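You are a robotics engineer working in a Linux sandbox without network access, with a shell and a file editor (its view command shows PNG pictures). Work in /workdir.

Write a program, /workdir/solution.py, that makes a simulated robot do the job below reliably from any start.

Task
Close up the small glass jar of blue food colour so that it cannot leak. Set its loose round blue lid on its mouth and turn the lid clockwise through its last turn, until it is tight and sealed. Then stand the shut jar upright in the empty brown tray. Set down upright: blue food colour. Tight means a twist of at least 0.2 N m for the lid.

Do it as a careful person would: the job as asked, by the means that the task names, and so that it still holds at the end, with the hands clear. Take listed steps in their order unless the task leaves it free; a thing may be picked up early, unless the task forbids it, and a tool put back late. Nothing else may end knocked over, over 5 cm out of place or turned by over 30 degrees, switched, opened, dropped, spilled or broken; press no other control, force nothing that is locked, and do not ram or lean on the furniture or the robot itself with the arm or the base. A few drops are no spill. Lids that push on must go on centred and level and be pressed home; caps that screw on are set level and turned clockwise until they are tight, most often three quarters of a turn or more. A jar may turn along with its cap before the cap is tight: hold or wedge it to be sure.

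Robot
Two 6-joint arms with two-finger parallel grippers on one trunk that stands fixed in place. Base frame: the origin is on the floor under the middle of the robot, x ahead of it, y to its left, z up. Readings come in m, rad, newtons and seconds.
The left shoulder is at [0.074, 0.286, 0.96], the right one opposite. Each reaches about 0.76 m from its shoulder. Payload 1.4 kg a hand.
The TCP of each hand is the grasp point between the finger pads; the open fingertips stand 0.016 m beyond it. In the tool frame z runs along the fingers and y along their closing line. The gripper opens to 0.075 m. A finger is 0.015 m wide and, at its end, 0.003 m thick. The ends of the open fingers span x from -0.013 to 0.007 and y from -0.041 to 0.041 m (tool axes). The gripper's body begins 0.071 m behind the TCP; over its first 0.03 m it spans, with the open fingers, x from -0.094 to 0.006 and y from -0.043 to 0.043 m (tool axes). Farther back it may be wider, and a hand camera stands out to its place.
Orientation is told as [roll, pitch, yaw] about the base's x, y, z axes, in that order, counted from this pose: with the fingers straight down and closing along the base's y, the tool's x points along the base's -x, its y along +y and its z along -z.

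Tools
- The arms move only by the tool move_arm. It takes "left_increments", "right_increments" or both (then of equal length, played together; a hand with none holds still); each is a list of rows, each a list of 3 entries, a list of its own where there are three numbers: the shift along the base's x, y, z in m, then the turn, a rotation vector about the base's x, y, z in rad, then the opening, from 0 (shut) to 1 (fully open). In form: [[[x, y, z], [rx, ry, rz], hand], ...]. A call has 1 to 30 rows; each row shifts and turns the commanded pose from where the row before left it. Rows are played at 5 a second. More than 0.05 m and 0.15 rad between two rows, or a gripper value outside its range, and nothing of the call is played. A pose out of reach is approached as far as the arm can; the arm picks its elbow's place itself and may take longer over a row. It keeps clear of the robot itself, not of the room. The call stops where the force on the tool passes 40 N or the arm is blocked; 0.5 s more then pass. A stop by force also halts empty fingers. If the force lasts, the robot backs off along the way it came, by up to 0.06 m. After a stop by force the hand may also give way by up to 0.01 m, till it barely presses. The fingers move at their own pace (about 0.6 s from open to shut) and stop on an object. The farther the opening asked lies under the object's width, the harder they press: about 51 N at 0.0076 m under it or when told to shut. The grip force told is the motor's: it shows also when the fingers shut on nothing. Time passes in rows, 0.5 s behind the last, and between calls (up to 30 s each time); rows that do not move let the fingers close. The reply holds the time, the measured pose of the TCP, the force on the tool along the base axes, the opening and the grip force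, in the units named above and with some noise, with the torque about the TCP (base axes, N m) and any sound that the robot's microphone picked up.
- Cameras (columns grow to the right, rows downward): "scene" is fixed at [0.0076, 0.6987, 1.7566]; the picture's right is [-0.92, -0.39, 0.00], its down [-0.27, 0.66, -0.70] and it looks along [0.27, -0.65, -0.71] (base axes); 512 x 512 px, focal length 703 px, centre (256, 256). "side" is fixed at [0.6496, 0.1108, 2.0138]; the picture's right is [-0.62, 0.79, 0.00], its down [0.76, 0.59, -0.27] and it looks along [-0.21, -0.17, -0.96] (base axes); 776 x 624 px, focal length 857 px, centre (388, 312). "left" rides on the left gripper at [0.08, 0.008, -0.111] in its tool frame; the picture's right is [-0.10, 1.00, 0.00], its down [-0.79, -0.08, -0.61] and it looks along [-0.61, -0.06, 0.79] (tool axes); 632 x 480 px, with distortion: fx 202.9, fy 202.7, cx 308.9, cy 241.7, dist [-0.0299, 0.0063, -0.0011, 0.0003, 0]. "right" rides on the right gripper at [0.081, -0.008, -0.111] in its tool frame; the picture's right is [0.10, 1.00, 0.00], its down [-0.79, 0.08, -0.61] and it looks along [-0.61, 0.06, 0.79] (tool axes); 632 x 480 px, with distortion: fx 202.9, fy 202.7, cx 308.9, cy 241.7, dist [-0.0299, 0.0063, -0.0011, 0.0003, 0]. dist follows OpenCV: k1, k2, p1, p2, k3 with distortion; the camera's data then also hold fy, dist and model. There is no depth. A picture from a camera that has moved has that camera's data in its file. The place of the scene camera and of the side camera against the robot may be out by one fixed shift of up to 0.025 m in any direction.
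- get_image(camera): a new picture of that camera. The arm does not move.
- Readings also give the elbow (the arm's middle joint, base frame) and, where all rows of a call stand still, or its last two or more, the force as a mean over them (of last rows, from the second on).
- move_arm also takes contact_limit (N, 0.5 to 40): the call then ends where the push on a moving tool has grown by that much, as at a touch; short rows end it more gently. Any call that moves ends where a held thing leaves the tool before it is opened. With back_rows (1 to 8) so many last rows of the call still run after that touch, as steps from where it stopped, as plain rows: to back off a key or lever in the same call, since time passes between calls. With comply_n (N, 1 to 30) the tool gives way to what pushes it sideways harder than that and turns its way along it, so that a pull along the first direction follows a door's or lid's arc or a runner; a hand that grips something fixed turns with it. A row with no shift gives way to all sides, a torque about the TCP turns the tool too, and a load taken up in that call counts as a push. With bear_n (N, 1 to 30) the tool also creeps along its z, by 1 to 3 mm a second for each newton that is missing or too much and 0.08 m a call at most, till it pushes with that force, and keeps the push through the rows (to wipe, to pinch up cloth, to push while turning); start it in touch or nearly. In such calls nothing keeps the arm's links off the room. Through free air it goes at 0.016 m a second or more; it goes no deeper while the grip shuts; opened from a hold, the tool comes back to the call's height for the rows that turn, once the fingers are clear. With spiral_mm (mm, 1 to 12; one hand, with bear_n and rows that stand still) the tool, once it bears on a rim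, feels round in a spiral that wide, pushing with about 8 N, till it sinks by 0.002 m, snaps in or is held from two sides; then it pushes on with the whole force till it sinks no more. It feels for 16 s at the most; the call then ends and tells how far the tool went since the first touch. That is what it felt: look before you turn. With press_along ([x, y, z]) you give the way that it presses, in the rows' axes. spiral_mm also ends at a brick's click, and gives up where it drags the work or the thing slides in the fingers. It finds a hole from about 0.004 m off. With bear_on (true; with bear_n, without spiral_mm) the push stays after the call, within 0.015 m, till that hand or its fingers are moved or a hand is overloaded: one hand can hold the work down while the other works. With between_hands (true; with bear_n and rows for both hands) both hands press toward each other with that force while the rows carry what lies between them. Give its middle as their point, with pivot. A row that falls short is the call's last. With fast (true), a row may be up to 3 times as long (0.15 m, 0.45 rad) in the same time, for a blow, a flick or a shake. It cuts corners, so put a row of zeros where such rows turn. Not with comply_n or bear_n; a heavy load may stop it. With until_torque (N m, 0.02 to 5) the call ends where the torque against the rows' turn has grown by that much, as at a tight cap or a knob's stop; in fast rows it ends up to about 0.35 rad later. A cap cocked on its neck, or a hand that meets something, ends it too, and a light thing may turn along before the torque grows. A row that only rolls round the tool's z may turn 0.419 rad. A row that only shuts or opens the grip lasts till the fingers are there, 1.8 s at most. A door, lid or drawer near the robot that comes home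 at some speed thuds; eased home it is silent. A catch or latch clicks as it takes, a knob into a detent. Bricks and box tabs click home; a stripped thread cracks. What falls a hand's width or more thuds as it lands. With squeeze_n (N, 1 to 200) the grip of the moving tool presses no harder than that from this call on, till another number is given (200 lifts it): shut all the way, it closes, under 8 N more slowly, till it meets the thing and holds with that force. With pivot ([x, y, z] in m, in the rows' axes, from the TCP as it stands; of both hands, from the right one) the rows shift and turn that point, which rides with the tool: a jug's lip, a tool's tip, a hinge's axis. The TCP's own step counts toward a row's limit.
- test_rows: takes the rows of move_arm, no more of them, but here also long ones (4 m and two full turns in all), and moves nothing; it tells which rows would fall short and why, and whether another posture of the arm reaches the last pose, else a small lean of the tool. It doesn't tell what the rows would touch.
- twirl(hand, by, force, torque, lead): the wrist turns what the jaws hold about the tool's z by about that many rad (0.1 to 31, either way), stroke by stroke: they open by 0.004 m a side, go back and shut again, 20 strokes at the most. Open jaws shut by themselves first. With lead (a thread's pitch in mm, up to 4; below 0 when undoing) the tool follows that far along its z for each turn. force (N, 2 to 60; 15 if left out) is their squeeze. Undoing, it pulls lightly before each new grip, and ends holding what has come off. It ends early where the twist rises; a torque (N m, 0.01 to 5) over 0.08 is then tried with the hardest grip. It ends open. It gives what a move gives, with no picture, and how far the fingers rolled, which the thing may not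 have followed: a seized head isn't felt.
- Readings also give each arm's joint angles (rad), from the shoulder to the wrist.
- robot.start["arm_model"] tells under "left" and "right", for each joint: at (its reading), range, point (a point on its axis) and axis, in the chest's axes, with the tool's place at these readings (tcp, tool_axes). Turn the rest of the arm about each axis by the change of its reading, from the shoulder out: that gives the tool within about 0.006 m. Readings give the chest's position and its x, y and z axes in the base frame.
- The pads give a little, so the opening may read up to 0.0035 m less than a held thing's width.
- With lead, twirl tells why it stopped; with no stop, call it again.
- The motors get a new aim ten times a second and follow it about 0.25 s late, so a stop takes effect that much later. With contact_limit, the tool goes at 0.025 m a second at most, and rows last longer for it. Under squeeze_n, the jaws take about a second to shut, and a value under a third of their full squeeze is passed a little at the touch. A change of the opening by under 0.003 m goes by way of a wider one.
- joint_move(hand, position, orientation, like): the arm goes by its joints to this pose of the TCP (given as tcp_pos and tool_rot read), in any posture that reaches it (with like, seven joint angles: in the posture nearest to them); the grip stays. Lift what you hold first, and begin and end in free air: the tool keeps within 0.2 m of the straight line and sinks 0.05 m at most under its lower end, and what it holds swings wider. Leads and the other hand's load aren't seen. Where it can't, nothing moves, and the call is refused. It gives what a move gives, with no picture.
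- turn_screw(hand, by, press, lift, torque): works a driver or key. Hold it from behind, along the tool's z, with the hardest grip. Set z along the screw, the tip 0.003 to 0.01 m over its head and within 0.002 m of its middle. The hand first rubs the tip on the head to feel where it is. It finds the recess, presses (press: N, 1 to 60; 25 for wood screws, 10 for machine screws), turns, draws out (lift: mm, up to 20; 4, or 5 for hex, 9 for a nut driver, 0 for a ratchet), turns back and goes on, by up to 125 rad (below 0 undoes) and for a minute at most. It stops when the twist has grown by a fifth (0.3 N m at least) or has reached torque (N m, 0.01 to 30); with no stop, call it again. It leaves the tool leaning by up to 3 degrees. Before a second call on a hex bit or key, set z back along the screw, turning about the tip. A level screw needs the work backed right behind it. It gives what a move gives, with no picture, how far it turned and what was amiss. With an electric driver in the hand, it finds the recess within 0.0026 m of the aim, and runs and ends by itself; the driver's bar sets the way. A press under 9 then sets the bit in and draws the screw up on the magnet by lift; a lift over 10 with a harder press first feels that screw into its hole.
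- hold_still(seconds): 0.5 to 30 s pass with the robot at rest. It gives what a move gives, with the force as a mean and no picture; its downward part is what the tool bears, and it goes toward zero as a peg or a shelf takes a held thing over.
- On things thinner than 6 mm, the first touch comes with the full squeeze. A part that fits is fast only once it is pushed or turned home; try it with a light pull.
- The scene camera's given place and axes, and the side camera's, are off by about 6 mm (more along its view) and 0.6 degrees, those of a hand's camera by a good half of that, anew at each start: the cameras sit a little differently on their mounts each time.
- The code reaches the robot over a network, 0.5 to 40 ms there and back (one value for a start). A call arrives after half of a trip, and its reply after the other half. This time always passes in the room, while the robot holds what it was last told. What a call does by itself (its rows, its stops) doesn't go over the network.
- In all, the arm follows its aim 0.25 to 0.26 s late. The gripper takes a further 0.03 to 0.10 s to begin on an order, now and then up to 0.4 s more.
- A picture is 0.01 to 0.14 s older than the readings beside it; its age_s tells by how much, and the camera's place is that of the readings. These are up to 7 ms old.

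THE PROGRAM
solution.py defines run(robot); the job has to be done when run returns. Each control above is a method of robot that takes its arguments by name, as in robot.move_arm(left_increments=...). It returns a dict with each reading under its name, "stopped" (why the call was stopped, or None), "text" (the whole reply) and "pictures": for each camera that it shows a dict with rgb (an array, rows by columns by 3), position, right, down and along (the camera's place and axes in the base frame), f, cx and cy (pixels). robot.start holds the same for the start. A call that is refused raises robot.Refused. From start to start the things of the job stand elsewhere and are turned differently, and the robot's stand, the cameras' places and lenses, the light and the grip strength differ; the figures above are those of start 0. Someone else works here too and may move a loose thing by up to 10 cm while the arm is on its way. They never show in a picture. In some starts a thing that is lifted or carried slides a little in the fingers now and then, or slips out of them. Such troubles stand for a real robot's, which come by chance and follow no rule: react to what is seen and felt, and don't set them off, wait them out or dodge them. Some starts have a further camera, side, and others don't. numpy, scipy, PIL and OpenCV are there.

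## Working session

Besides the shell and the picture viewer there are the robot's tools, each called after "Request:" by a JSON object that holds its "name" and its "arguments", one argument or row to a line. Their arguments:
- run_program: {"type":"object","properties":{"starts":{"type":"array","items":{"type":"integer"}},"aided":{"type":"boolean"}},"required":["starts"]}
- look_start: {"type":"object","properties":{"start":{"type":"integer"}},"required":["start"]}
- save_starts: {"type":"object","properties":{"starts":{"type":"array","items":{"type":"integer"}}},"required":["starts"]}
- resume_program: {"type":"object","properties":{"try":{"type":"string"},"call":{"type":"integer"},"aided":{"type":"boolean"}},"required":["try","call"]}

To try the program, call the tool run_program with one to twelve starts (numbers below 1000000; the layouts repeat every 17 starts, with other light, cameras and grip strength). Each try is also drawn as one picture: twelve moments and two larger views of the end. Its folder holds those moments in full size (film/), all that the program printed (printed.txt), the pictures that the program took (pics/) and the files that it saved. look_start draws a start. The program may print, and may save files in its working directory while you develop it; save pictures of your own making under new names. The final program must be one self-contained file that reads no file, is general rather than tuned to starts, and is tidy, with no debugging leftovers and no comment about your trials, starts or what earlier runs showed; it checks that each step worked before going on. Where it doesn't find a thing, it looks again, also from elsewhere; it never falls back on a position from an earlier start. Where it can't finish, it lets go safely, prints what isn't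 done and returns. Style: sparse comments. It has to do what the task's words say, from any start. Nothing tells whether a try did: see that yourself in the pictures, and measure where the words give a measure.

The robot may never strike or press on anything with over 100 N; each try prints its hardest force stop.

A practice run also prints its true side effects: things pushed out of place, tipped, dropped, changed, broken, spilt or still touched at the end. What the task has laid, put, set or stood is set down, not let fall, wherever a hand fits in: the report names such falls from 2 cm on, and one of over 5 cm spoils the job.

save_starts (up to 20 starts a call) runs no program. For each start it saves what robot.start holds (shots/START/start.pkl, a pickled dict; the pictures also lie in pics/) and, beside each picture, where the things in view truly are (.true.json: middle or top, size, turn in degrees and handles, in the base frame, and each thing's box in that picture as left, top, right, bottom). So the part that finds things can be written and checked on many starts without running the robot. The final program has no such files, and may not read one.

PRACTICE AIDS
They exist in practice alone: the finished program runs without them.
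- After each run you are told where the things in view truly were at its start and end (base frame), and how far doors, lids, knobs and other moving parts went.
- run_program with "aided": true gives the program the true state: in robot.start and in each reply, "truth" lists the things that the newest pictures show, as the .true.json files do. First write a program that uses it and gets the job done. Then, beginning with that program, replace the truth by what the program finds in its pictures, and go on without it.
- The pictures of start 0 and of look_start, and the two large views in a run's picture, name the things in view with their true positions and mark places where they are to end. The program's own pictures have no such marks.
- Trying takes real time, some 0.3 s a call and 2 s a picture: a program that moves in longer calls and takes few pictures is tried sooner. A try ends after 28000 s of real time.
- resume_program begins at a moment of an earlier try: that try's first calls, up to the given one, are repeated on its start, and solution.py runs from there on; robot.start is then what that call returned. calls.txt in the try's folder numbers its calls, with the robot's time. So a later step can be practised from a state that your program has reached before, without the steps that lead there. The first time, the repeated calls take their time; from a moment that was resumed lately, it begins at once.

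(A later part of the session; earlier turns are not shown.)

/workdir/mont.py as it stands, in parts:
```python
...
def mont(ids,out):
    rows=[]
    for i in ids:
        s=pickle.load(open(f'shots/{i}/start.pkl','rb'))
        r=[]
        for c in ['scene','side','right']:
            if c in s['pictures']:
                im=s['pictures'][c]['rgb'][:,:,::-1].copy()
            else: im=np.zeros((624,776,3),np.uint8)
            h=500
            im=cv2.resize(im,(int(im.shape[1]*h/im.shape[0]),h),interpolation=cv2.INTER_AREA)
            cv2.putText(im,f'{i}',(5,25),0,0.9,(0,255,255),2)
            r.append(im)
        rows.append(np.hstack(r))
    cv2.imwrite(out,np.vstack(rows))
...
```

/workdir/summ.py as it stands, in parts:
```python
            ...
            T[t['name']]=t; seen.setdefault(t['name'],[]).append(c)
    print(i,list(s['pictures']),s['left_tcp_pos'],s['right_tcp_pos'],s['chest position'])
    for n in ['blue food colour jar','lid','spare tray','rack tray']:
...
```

View /workdir/v/m0.png

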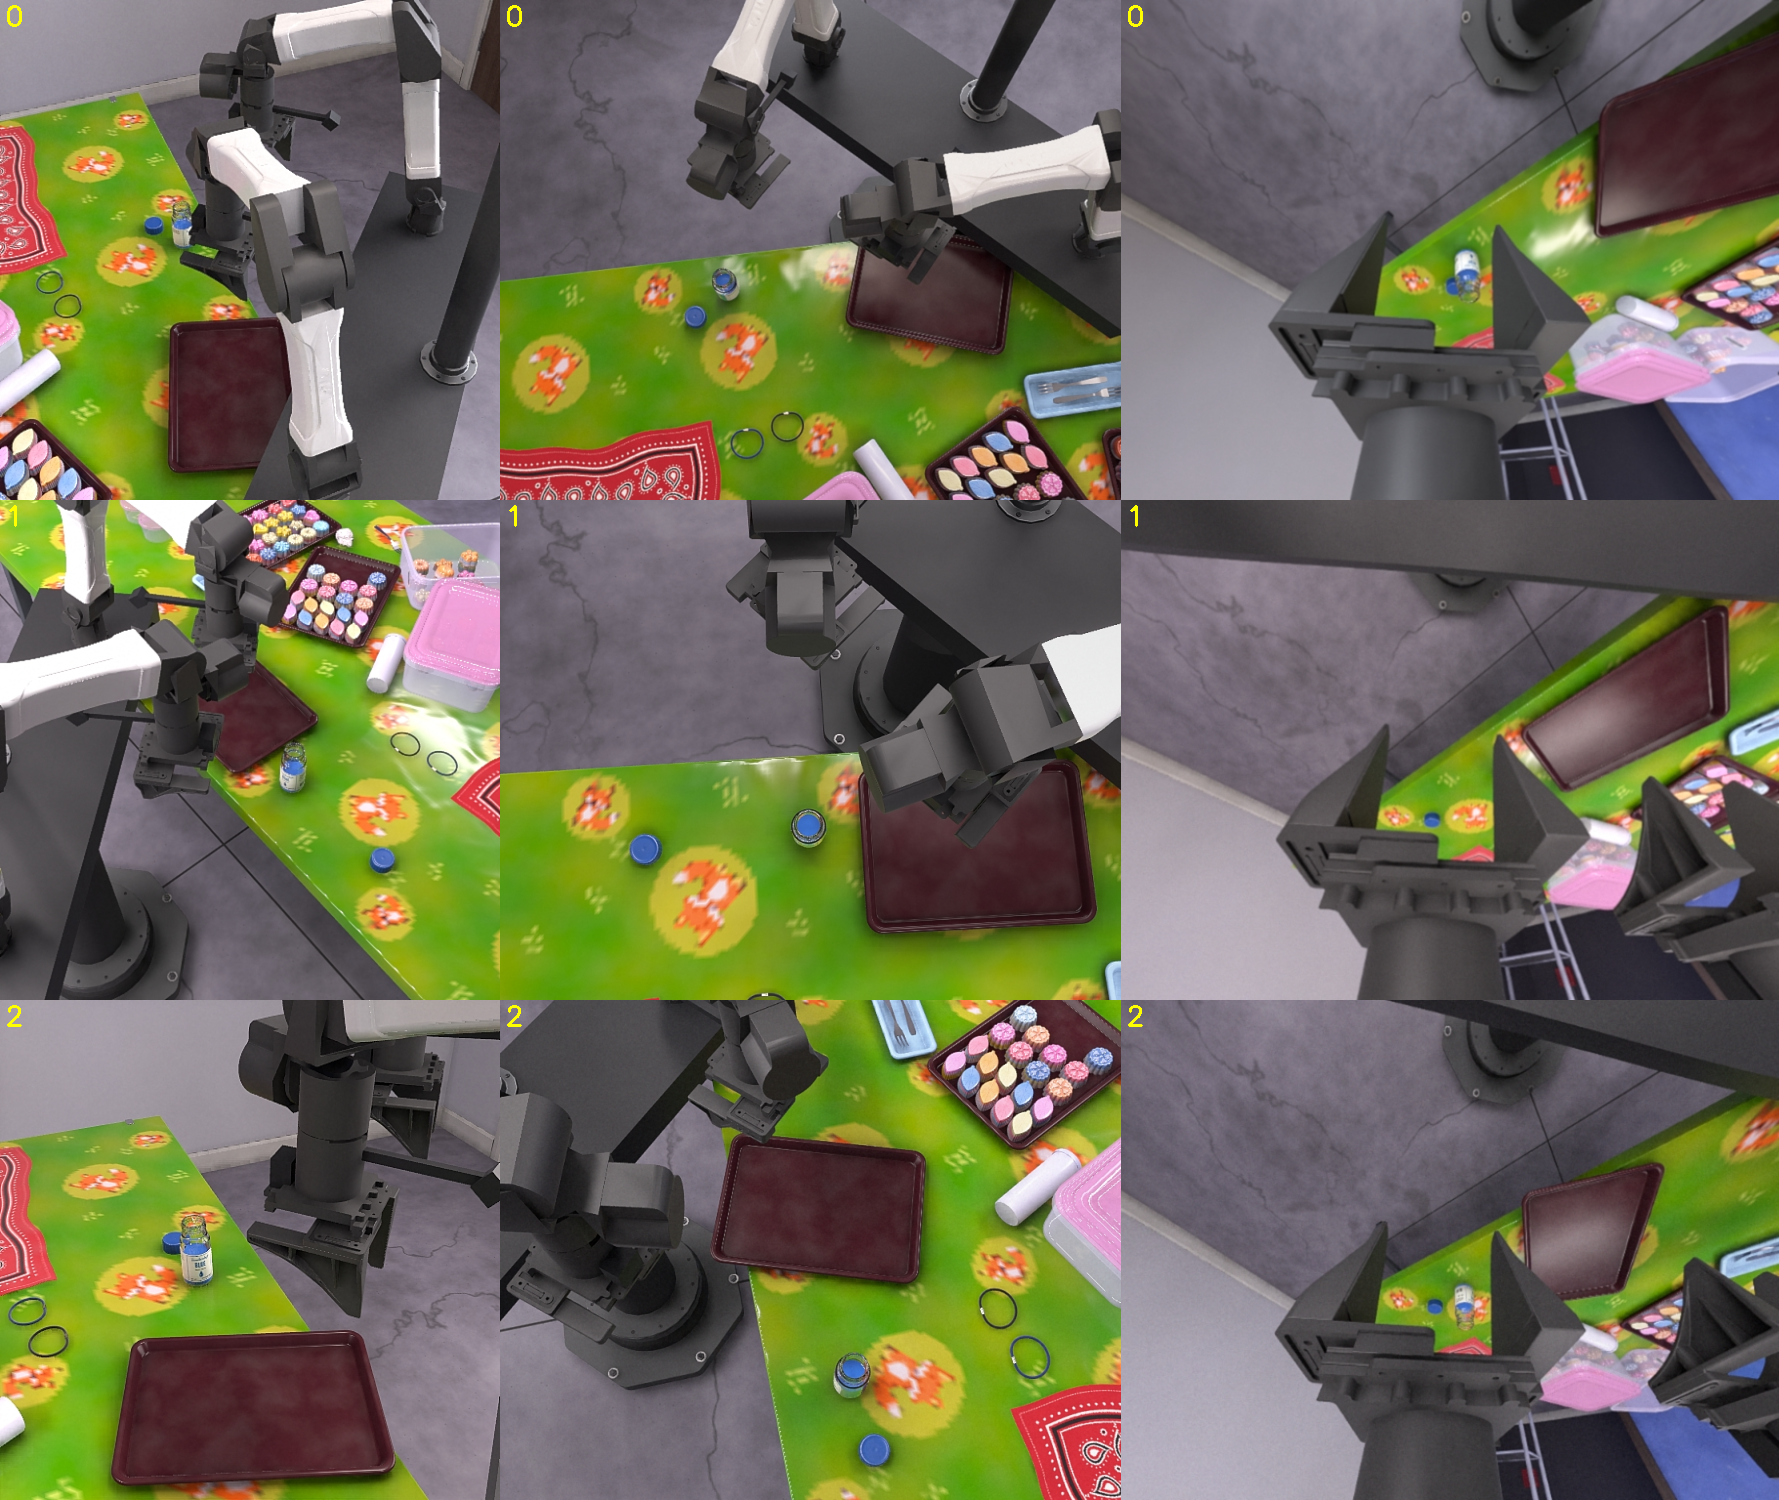

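View /workdir/v/m3.png

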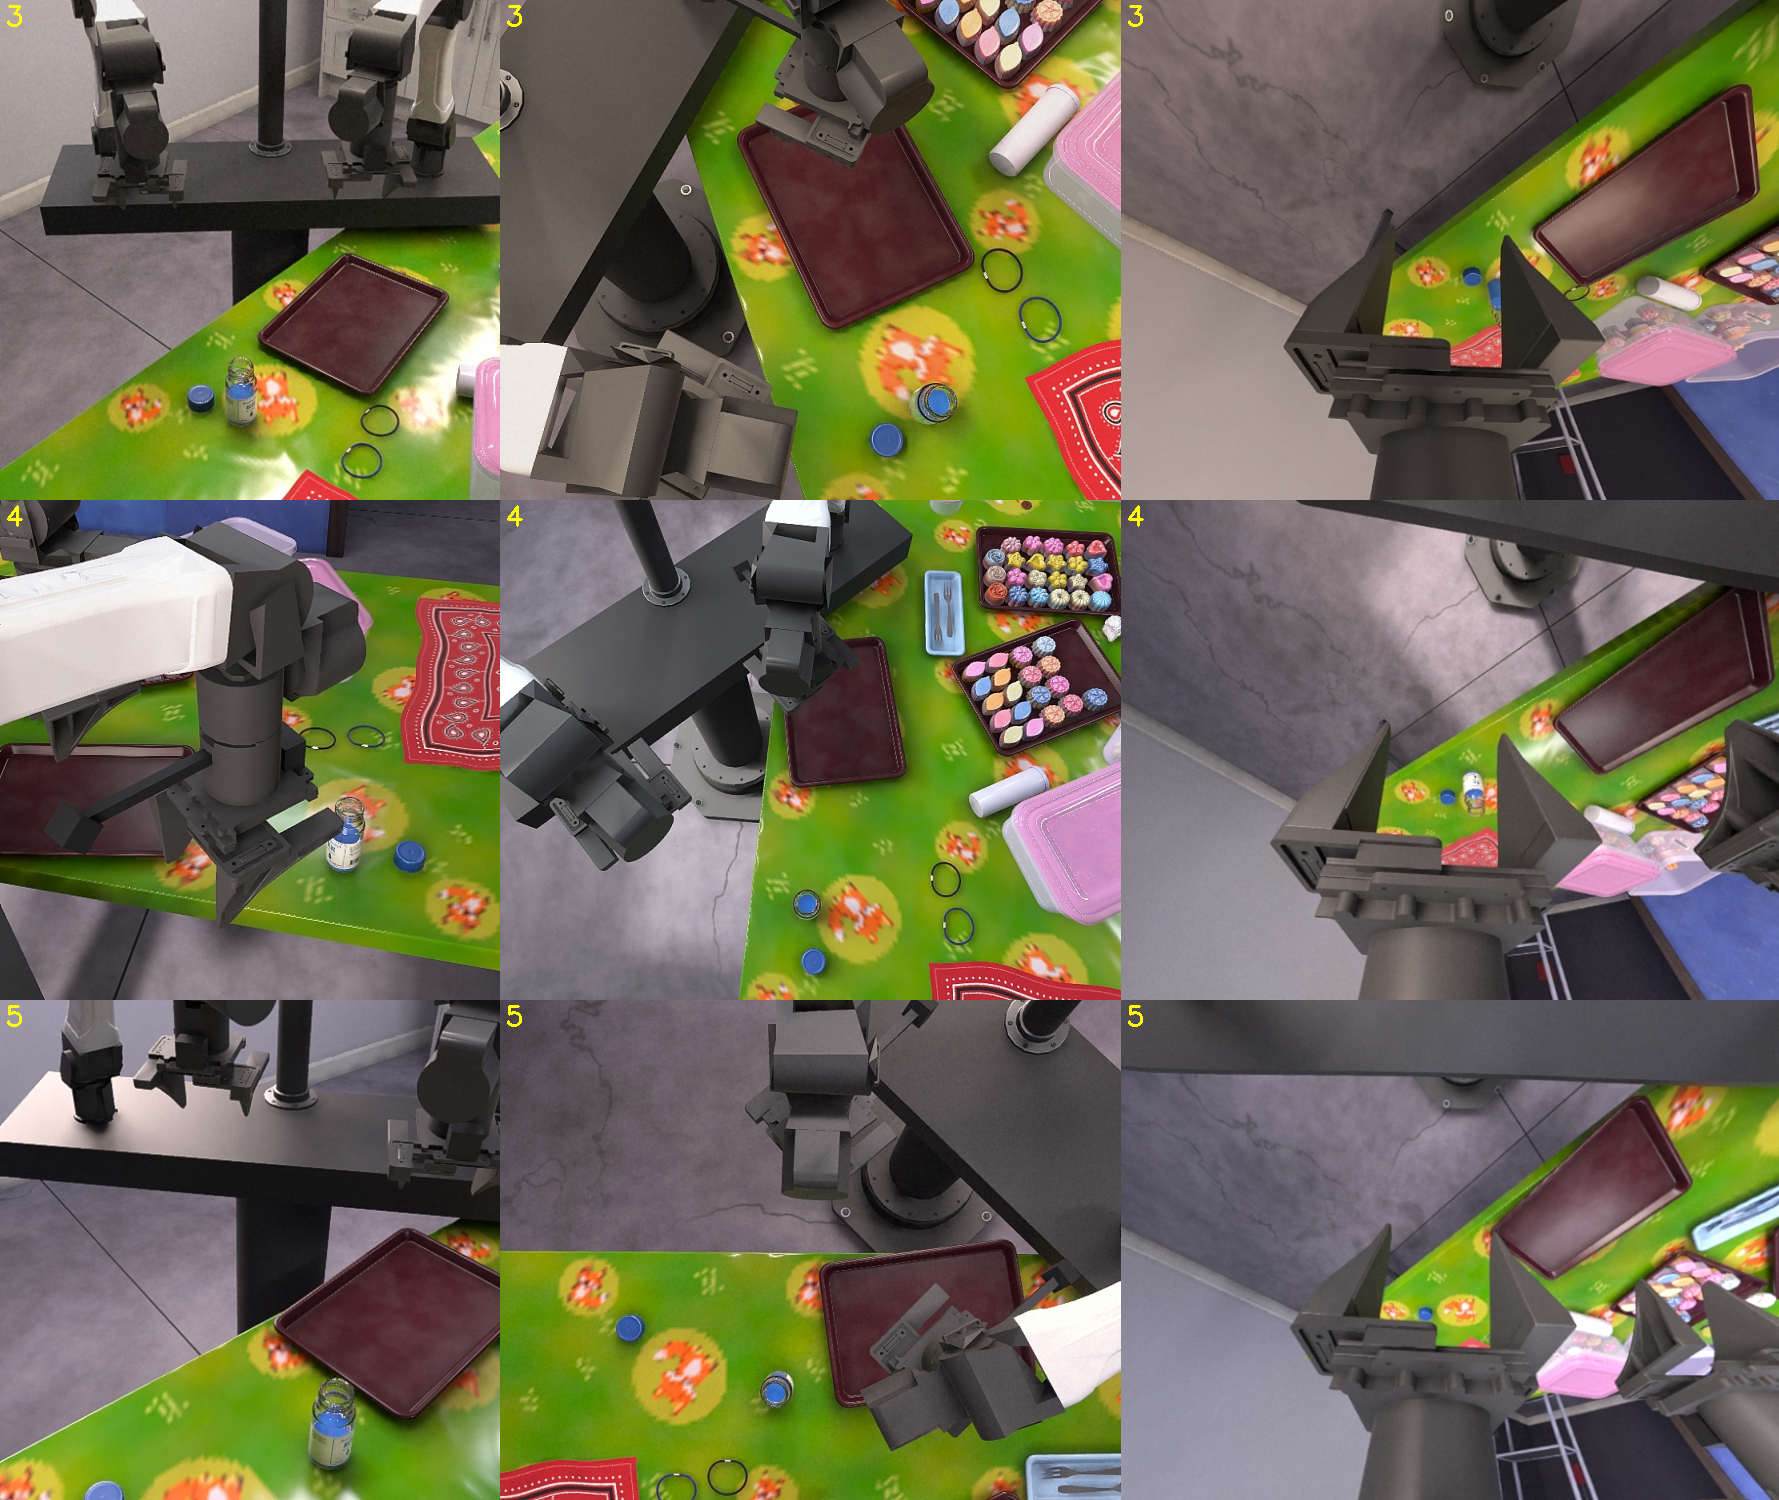

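View /workdir/v/m9.png

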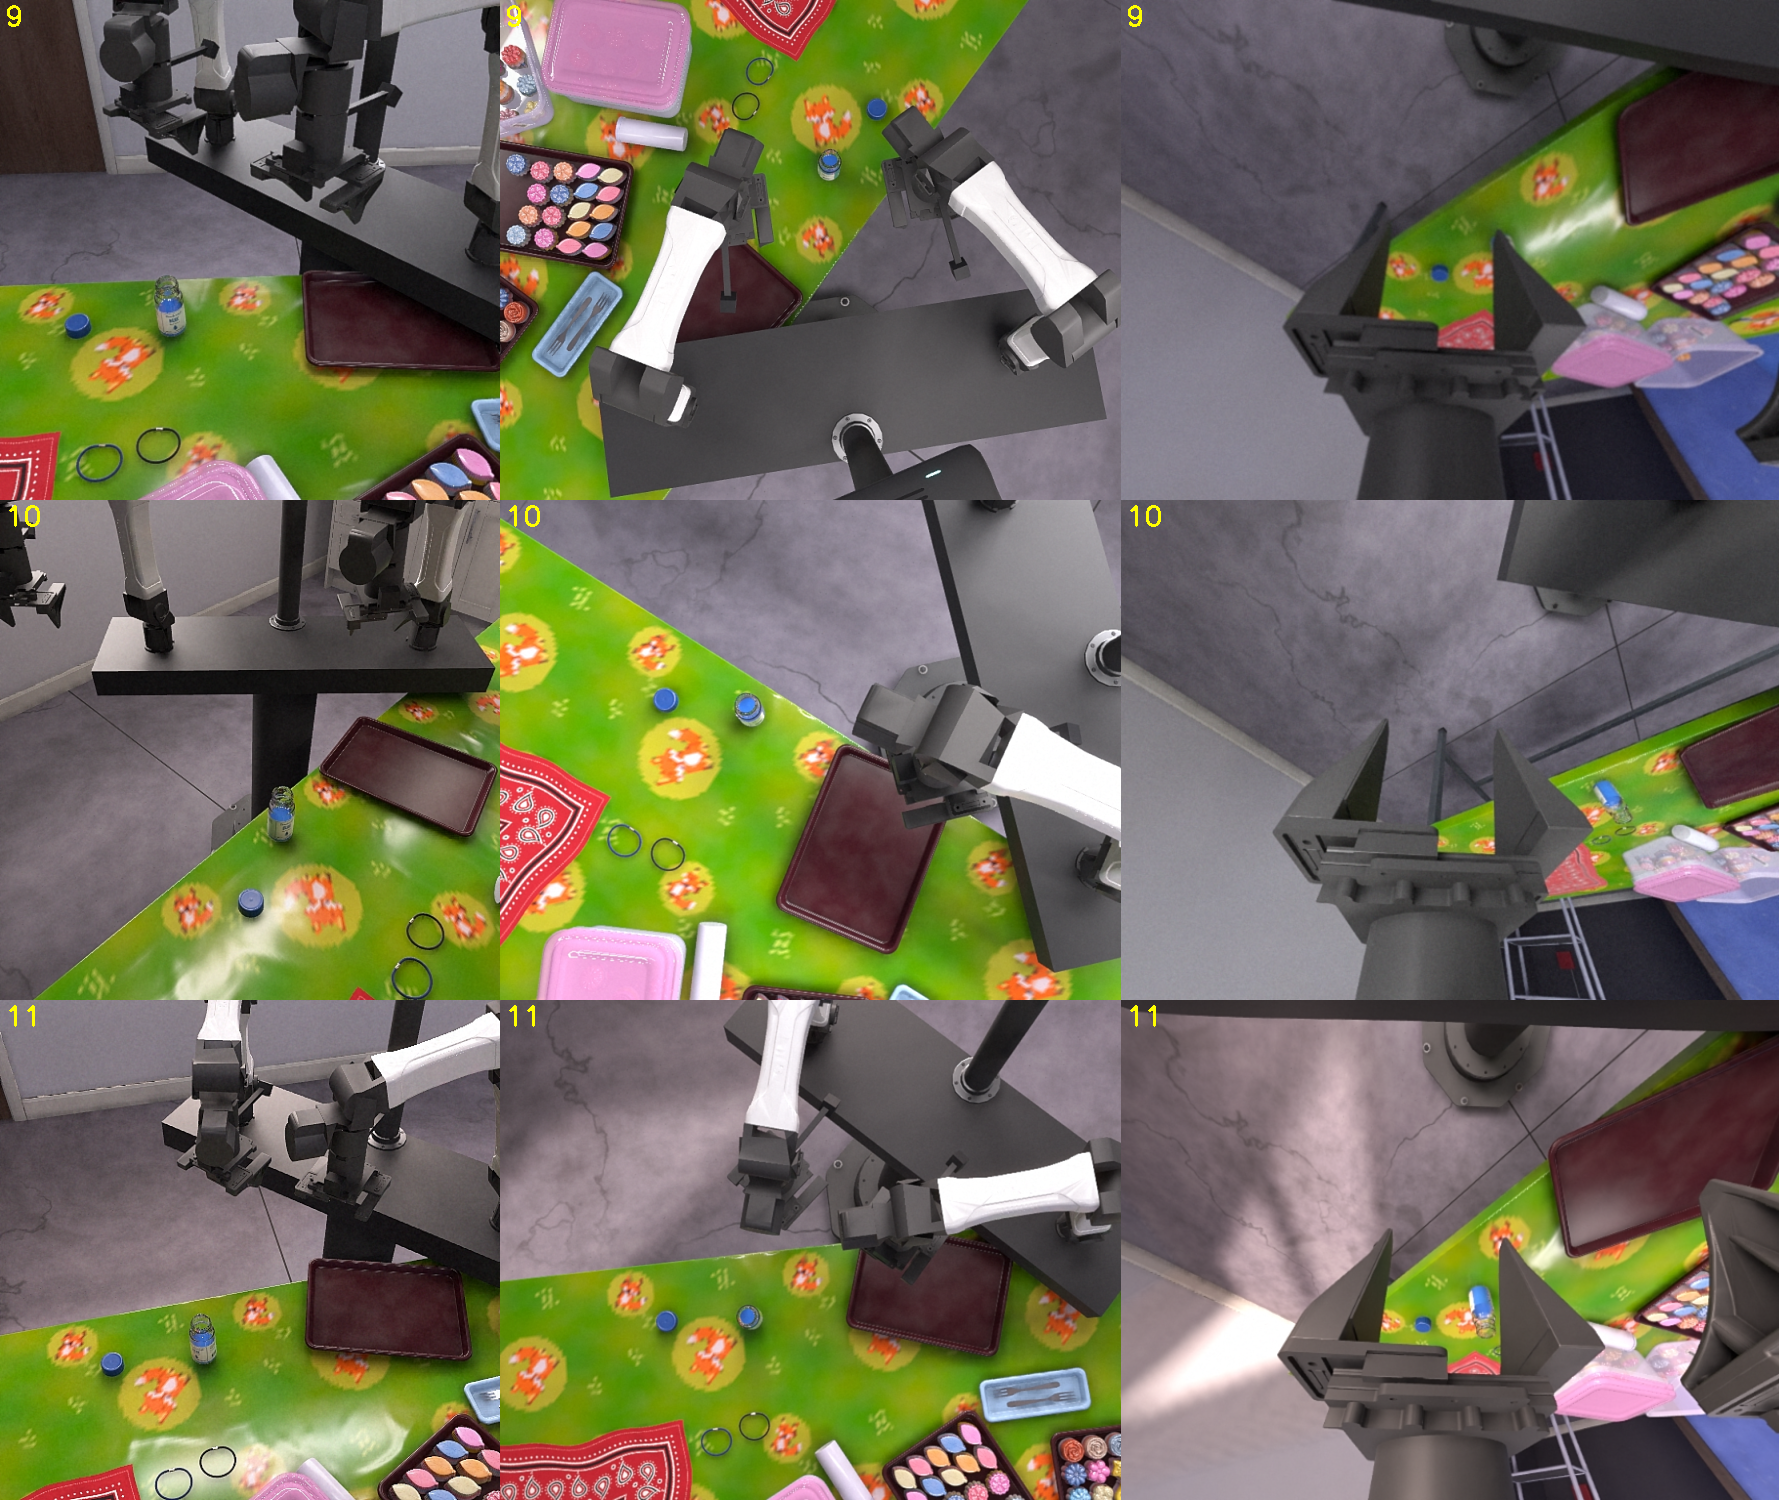

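View /workdir/v/m12.png

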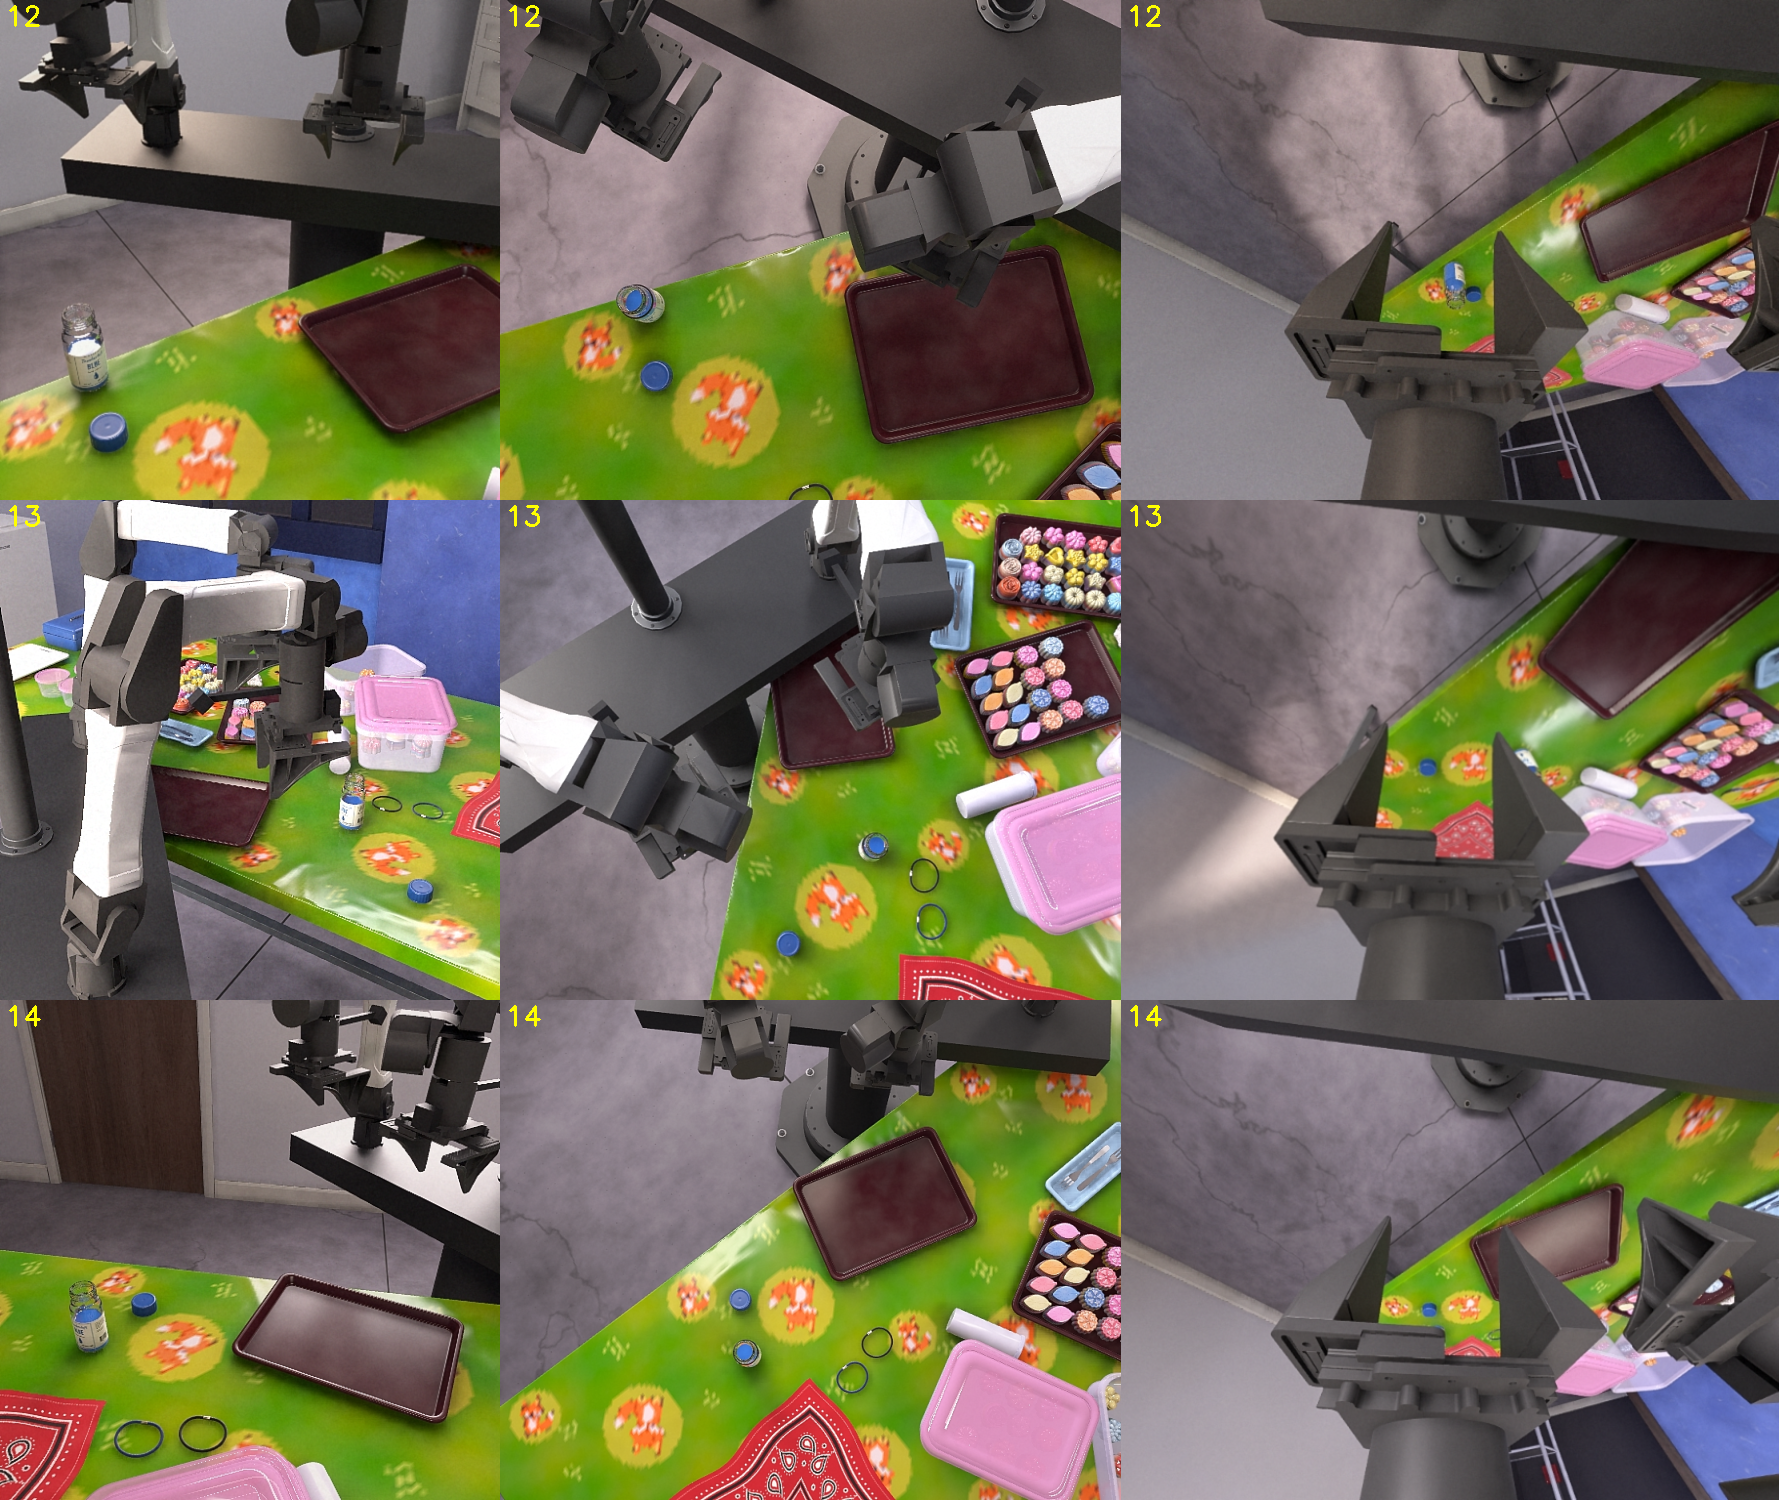

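```bash
cd /workdir; mkdir -p dev; cat > dev/kin.py <<'E'
import numpy as np, pickle, json, cv2
from scipy.spatial.transform import Rotation as Rot
DOWN=np.diag([-1.,1.,-1.])
def rv(v): return Rot.from_rotvec(np.asarray(v,float)).as_matrix()
def load(i): return pickle.load(open(f'/workdir/shots/{i}/start.pkl','rb'))
def truth(i):
    s=load(i); T={}
    for c in s['pictures']:
        for t in json.load(open(f'/workdir/shots/{i}/pics/000_{c}.true.json'))['things']: T[t['name']]=t
    return T
class Arm:
    def __init__(s,start,side):
        m=start['arm_model'][side]; keep=[0,1,3,4,5,6]
        c=np.array(start['chest position']); A=np.array(start['chest axes']).T
        s.at=np.array(m['at'])[keep]; s.rng=np.array(m['range'])[keep]
        s.pt=np.array(m['point'])[keep]@A.T+c; s.ax=np.array(m['axis'])[keep]@A.T
        s.ax/=np.linalg.norm(s.ax,axis=1)[:,None]
        s.tcp=A@np.array(m['tcp'])+c; s.R=A@np.array(m['tool_axes']).T
    def fk(s,q):
        R=np.eye(3); t=np.zeros(3); P=[];X=[]
        for k in range(6):
            p=R@s.pt[k]+t; a=R@s.ax[k]; P.append(p);X.append(a)
            M=rv(a*(q[k]-s.at[k])); R=M@R; t=M@(t-p)+p
        return R@s.tcp+t,R@s.R,np.array(P),np.array(X)
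    def ik(s,p,R,q=None,n=60):
        q=s.at.copy() if q is None else q.copy()
        for _ in range(n):
            p0,R0,P,X=s.fk(q)
            e=np.r_[p-p0,0.2*Rot.from_matrix(R@R0.T).as_rotvec()]
            if np.linalg.norm(e)<1e-4: break
            J=np.vstack([np.cross(X,p0-P).T,0.2*X.T])
            dq=np.linalg.solve(J.T@J+1e-4*np.eye(6),J.T@e)
            dq*=min(1,0.4/np.abs(dq).max())
            q=np.clip(q+dq,s.rng[:,0],s.rng[:,1])
        return q,np.linalg.norm(e)
def tool(az,tilt): return rv([0,0,az])@rv([0,-tilt,0])@DOWN
E
cat > dev/reach.py <<'E'
from kin import *
s=load(0); a=Arm(s,'right')
print(a.pt,a.ax,a.tcp)
for z in [0.772,0.80,0.855,0.90]:
  for tilt in [0,10,20,30,40,50,60,75,90]:
    out=[]
    for daz in [0,30,60,90]:
        ok=[]
        q=None
        for r in np.arange(0.15,0.82,0.01):
            q1,e=a.ik(np.array([0.06+r,-0.3,z]),tool(np.radians(daz),np.radians(tilt)),q)
            if e<5e-4: ok.append(r); q=q1
        out.append((round(min(ok),2),round(max(ok),2)) if ok else None)
    print(z,tilt,[tuple(map(float,o)) if o else None for o in out])
E
cd dev; python3 reach.py
cat > ortho.py <<'E'
from kin import *
def ortho(p,x0=0.0,x1=0.9,y0=-0.45,y1=0.45,res=0.002,z=0.76):
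    xs=np.arange(x1,x0,-res); ys=np.arange(y1,y0,-res)
    X,Y=np.meshgrid(xs,ys,indexing='ij')
    D=np.stack([X,Y,np.full_like(X,z)],-1)-p['position']
    d=D@p['along']; u=p['cx']+p['f']*(D@p['right'])/d; v=p['cy']+p['f']*(D@p['down'])/d
    return cv2.remap(p['rgb'][:,:,::-1],(u-.5).astype('f4'),(v-.5).astype('f4'),cv2.INTER_LINEAR)
if __name__=='__main__':
    ims=[]
    for i in range(17):
        s=load(i); o=ortho(s['pictures']['side'],res=0.003)
        px=lambda x,y:(int((0.45-y)/0.003),int((0.9-x)/0.003))
        for y in (.3,-.3):
            cv2.circle(o,px(.06,y),int(.48/.003),(255,255,0),1)
            cv2.circle(o,px(.06,y),int(.62/.003),(255,0,255),1)
        cv2.putText(o,str(i),(3,18),0,0.6,(0,255,255),2)
        ims.append(o[:300,:300])
    ims.append(0*ims[0])
    cv2.imwrite('../v/ortho.png',np.vstack([np.hstack(ims[k:k+6]) for k in (0,6,12)]))
E
python3 ortho.py
```

```text
[[ 0.06012    -0.299976    0.9191    ]
 [ 0.079518   -0.29496824  0.96      ]
 [ 0.12751308 -0.28264904  1.2193    ]
 [ 0.37168812 -0.22015136  1.2117    ]
 [ 0.4103842  -0.21033588  1.1379    ]
 [ 0.37228812 -0.22015112  1.1024    ]] [[ 0.00000000e+00  0.00000000e+00  1.00000000e+00]
 [-2.48096341e-01  9.68735364e-01  0.00000000e+00]
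 [-2.48096341e-01  9.68735364e-01  0.00000000e+00]
 [-2.48096341e-01  9.68735364e-01  0.00000000e+00]
 [-9.68722266e-01 -2.48092987e-01 -5.20011459e-03]
 [ 5.60023040e-03 -7.97747236e-04 -9.99984000e-01]] [ 0.32908812 -0.2201684   0.9712    ]
0.772 0 [(0.15, 0.49), (0.15, 0.49), (0.15, 0.51), (0.15, 0.53)]
0.772 10 [(0.15, 0.53), (0.15, 0.53), (0.15, 0.53), (0.15, 0.53)]
0.772 20 [(0.15, 0.57), (0.15, 0.56), (0.15, 0.55), (0.15, 0.53)]
0.772 30 [(0.18, 0.61), (0.16, 0.6), (0.15, 0.57), (0.15, 0.52)]
0.772 40 [(0.23, 0.65), (0.2, 0.64), (0.15, 0.59), (0.18, 0.52)]
0.772 50 [(0.27, 0.69), (0.23, 0.67), (0.15, 0.6), (0.29, 0.5)]
0.772 60 [(0.3, 0.72), (0.26, 0.69), (0.17, 0.62), (0.46, 0.48)]
0.772 75 [(0.45, 0.75), (0.16, 0.72), (0.25, 0.64), None]
0.772 90 [(0.58, 0.75), (0.55, 0.72), (0.47, 0.65), None]
0.8 0 [(0.15, 0.48), (0.15, 0.49), (0.15, 0.5), (0.15, 0.52)]
0.8 10 [(0.15, 0.52), (0.15, 0.52), (0.15, 0.52), (0.15, 0.53)]
0.8 20 [(0.15, 0.57), (0.15, 0.56), (0.15, 0.55), (0.15, 0.52)]
0.8 30 [(0.15, 0.61), (0.15, 0.6), (0.15, 0.57), (0.15, 0.52)]
0.8 40 [(0.21, 0.65), (0.18, 0.63), (0.15, 0.58), (0.18, 0.51)]
0.8 50 [(0.26, 0.69), (0.22, 0.67), (0.15, 0.6), (0.29, 0.5)]
0.8 60 [(0.3, 0.72), (0.26, 0.69), (0.17, 0.62), (0.46, 0.47)]
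0.8 75 [(0.42, 0.75), (0.16, 0.72), (0.25, 0.65), None]
0.8 90 [(0.57, 0.76), (0.53, 0.73), (0.45, 0.66), None]
0.855 0 [(0.15, 0.47), (0.15, 0.47), (0.15, 0.49), (0.15, 0.51)]
0.855 10 [(0.15, 0.51), (0.15, 0.51), (0.15, 0.51), (0.15, 0.51)]
0.855 20 [(0.15, 0.55), (0.15, 0.55), (0.15, 0.53), (0.15, 0.51)]
0.855 30 [(0.15, 0.6), (0.15, 0.59), (0.15, 0.55), (0.15, 0.5)]
0.855 40 [(0.15, 0.64), (0.15, 0.62), (0.15, 0.57), (0.18, 0.5)]
0.855 50 [(0.2, 0.68), (0.15, 0.66), (0.15, 0.59), (0.29, 0.48)]
0.855 60 [(0.28, 0.72), (0.15, 0.69), (0.17, 0.61), None]
0.855 75 [(0.33, 0.75), (0.16, 0.73), (0.25, 0.65), None]
0.855 90 [(0.53, 0.77), (0.49, 0.74), (0.41, 0.67), None]
0.9 0 [(0.15, 0.45), (0.15, 0.45), (0.15, 0.47), (0.15, 0.49)]
0.9 10 [(0.15, 0.5), (0.15, 0.5), (0.15, 0.5), (0.15, 0.49)]
0.9 20 [(0.15, 0.54), (0.15, 0.53), (0.15, 0.52), (0.15, 0.49)]
0.9 30 [(0.15, 0.59), (0.15, 0.57), (0.15, 0.54), (0.15, 0.48)]
0.9 40 [(0.15, 0.63), (0.15, 0.61), (0.15, 0.56), (0.18, 0.47)]
0.9 50 [(0.15, 0.67), (0.15, 0.65), (0.15, 0.58), (0.29, 0.45)]
0.9 60 [(0.18, 0.71), (0.15, 0.68), (0.17, 0.6), None]
0.9 75 [(0.32, 0.75), (0.16, 0.72), (0.25, 0.64), None]
0.9 90 [(0.47, 0.77), (0.43, 0.74), (0.36, 0.67), None]
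```

View /workdir/v/ortho.png

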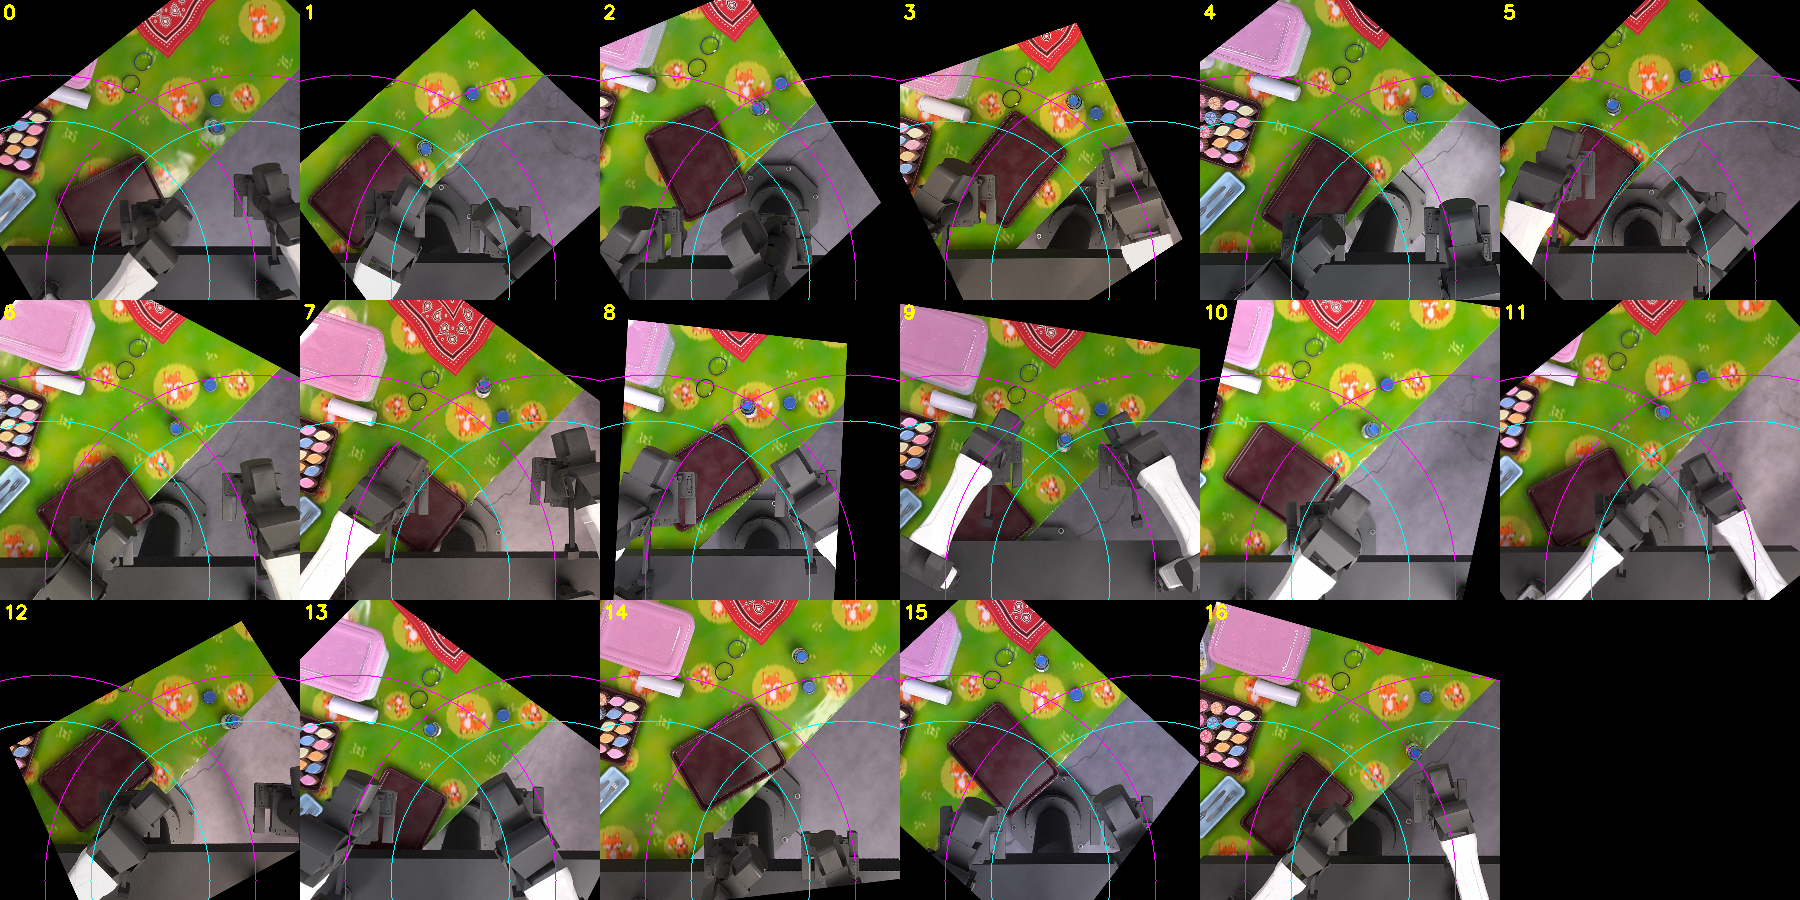

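```bash
cd /workdir; cat > dev/base.py <<'E'
import numpy as np, pickle, cv2, os
from scipy.spatial.transform import Rotation as Rot
DOWN=np.diag([-1.,1.,-1.])
def rv(v): return Rot.from_rotvec(np.asarray(v,float)).as_matrix()
def logr(R): return Rot.from_matrix(R).as_rotvec()
def tool(az,tilt): return rv([0,0,np.radians(az)])@rv([0,-np.radians(tilt),0])@DOWN
def pose(r,h): return np.array(r[h+'_tcp_pos']), Rot.from_euler('xyz',r[h+'_tool_rot']).as_matrix()@DOWN
class B:
    def __init__(s,robot):
        s.robot=robot; s.r=robot.start; s.log=[]
        s.cmd={h:pose(s.r,h) for h in('left','right')}
        s.g={h:s.r[h+'_finger_gap']/0.075 for h in('left','right')}
    def rows(s,h,p,R,g=None,step=0.03,ang=0.12,frm=None):
        p0,R0=frm or s.cmd[h]; d=np.asarray(p)-p0; w=logr(R@R0.T)
        n=int(max(1,np.ceil(np.linalg.norm(d)/step),np.ceil(np.linalg.norm(w)/ang)))
        g=min(1,s.g[h] if g is None else g)
        return [[(d/n).tolist(),(w/n).tolist(),g]]*n
    def go(s,h,p,R,g=None,step=0.03,ang=0.12,**k):
        rows=s.rows(h,p,R,g,step,ang)
        if g is not None: s.g[h]=g
        for i in range(0,len(rows),30):
            s.r=s.robot.move_arm(**{h+'_increments':rows[i:i+30]},**k)
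        s.cmd[h]=(np.asarray(p,float),R)
        s.rep(h)
        return s.r
    def rep(s,h):
        p1,R1=pose(s.r,h); p,R=s.cmd[h]
        print('t%.1f'%s.r['time_s'],h,'at',p1.round(4),'err mm',((p1-p)*1e3).round(1),'deg',np.degrees(logr(R1@R.T)).round(1),'F',s.r[h+'_ft_force'],'T',s.r[h+'_ft_torque'],'gap',s.r[h+'_finger_gap'],s.r[h+'_grasp_force'],s.r['stopped'])
    def pic(s,c):
        r=s.robot.get_image(camera=c); s.log.append((c,r,dict(s.r))); return r
    def save(s): pickle.dump({'start':s.robot.start,'log':s.log},open('log.pkl','wb'))
E
cat dev/base.py > solution.py; cat >> solution.py <<'E'
def run(robot):
    print(os.getcwd(), os.listdir('.'), os.path.exists('/workdir/dev'), [a for a in dir(robot) if a[0]!='_'])
    b=B(robot)
    r=b.go('right',[0.40,-0.2,0.97],tool(15,10)); print(r.keys(), r['pictures'].keys()); print(r['text'])
    r=b.pic('right'); print(r.keys()); print(r['text'])
    r=robot.test_rows(right_increments=[[[0.4,0,0],[0,0,0],1]]); print(r)
    for p,az,t in [([0.45,-0.1,0.95],25,0),([0.45,-0.1,0.95],25,20),([0.55,-0.1,0.95],25,35),([0.55,-0.1,0.95],0,35),([0.55,-0.1,0.95],55,35),([0.58,-0.05,0.86],25,35),([0.58,-0.05,0.80],25,35),([0.56,-0.05,0.80],25,35),([0.56,-0.03,0.80],25,35),([0.56,-0.05,0.80],25,35),([0.56,-0.05,0.82],25,55),([0.56,-0.05,0.95],25,35),([0.35,-0.3,0.97],0,10)]:
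        b.go('right',p,tool(az,t)); b.pic('right')
    b.pic('side'); b.pic('scene')
    for p,az,t in [([0.45,0.05,0.95],-30,0),([0.5,0.0,0.92],-35,35),([0.53,-0.04,0.83],-35,45),([0.53,-0.04,0.83],-35,62),([0.53,-0.04,0.83],-60,62),([0.53,-0.04,0.83],-10,62),([0.4,0.1,0.95],-35,30)]:
        b.go('left',p,tool(az,t)); b.pic('left')
        if az==-35 and t==62: b.pic('scene'); b.pic('side')
    b.save()
E
```

```text
(no output)
```

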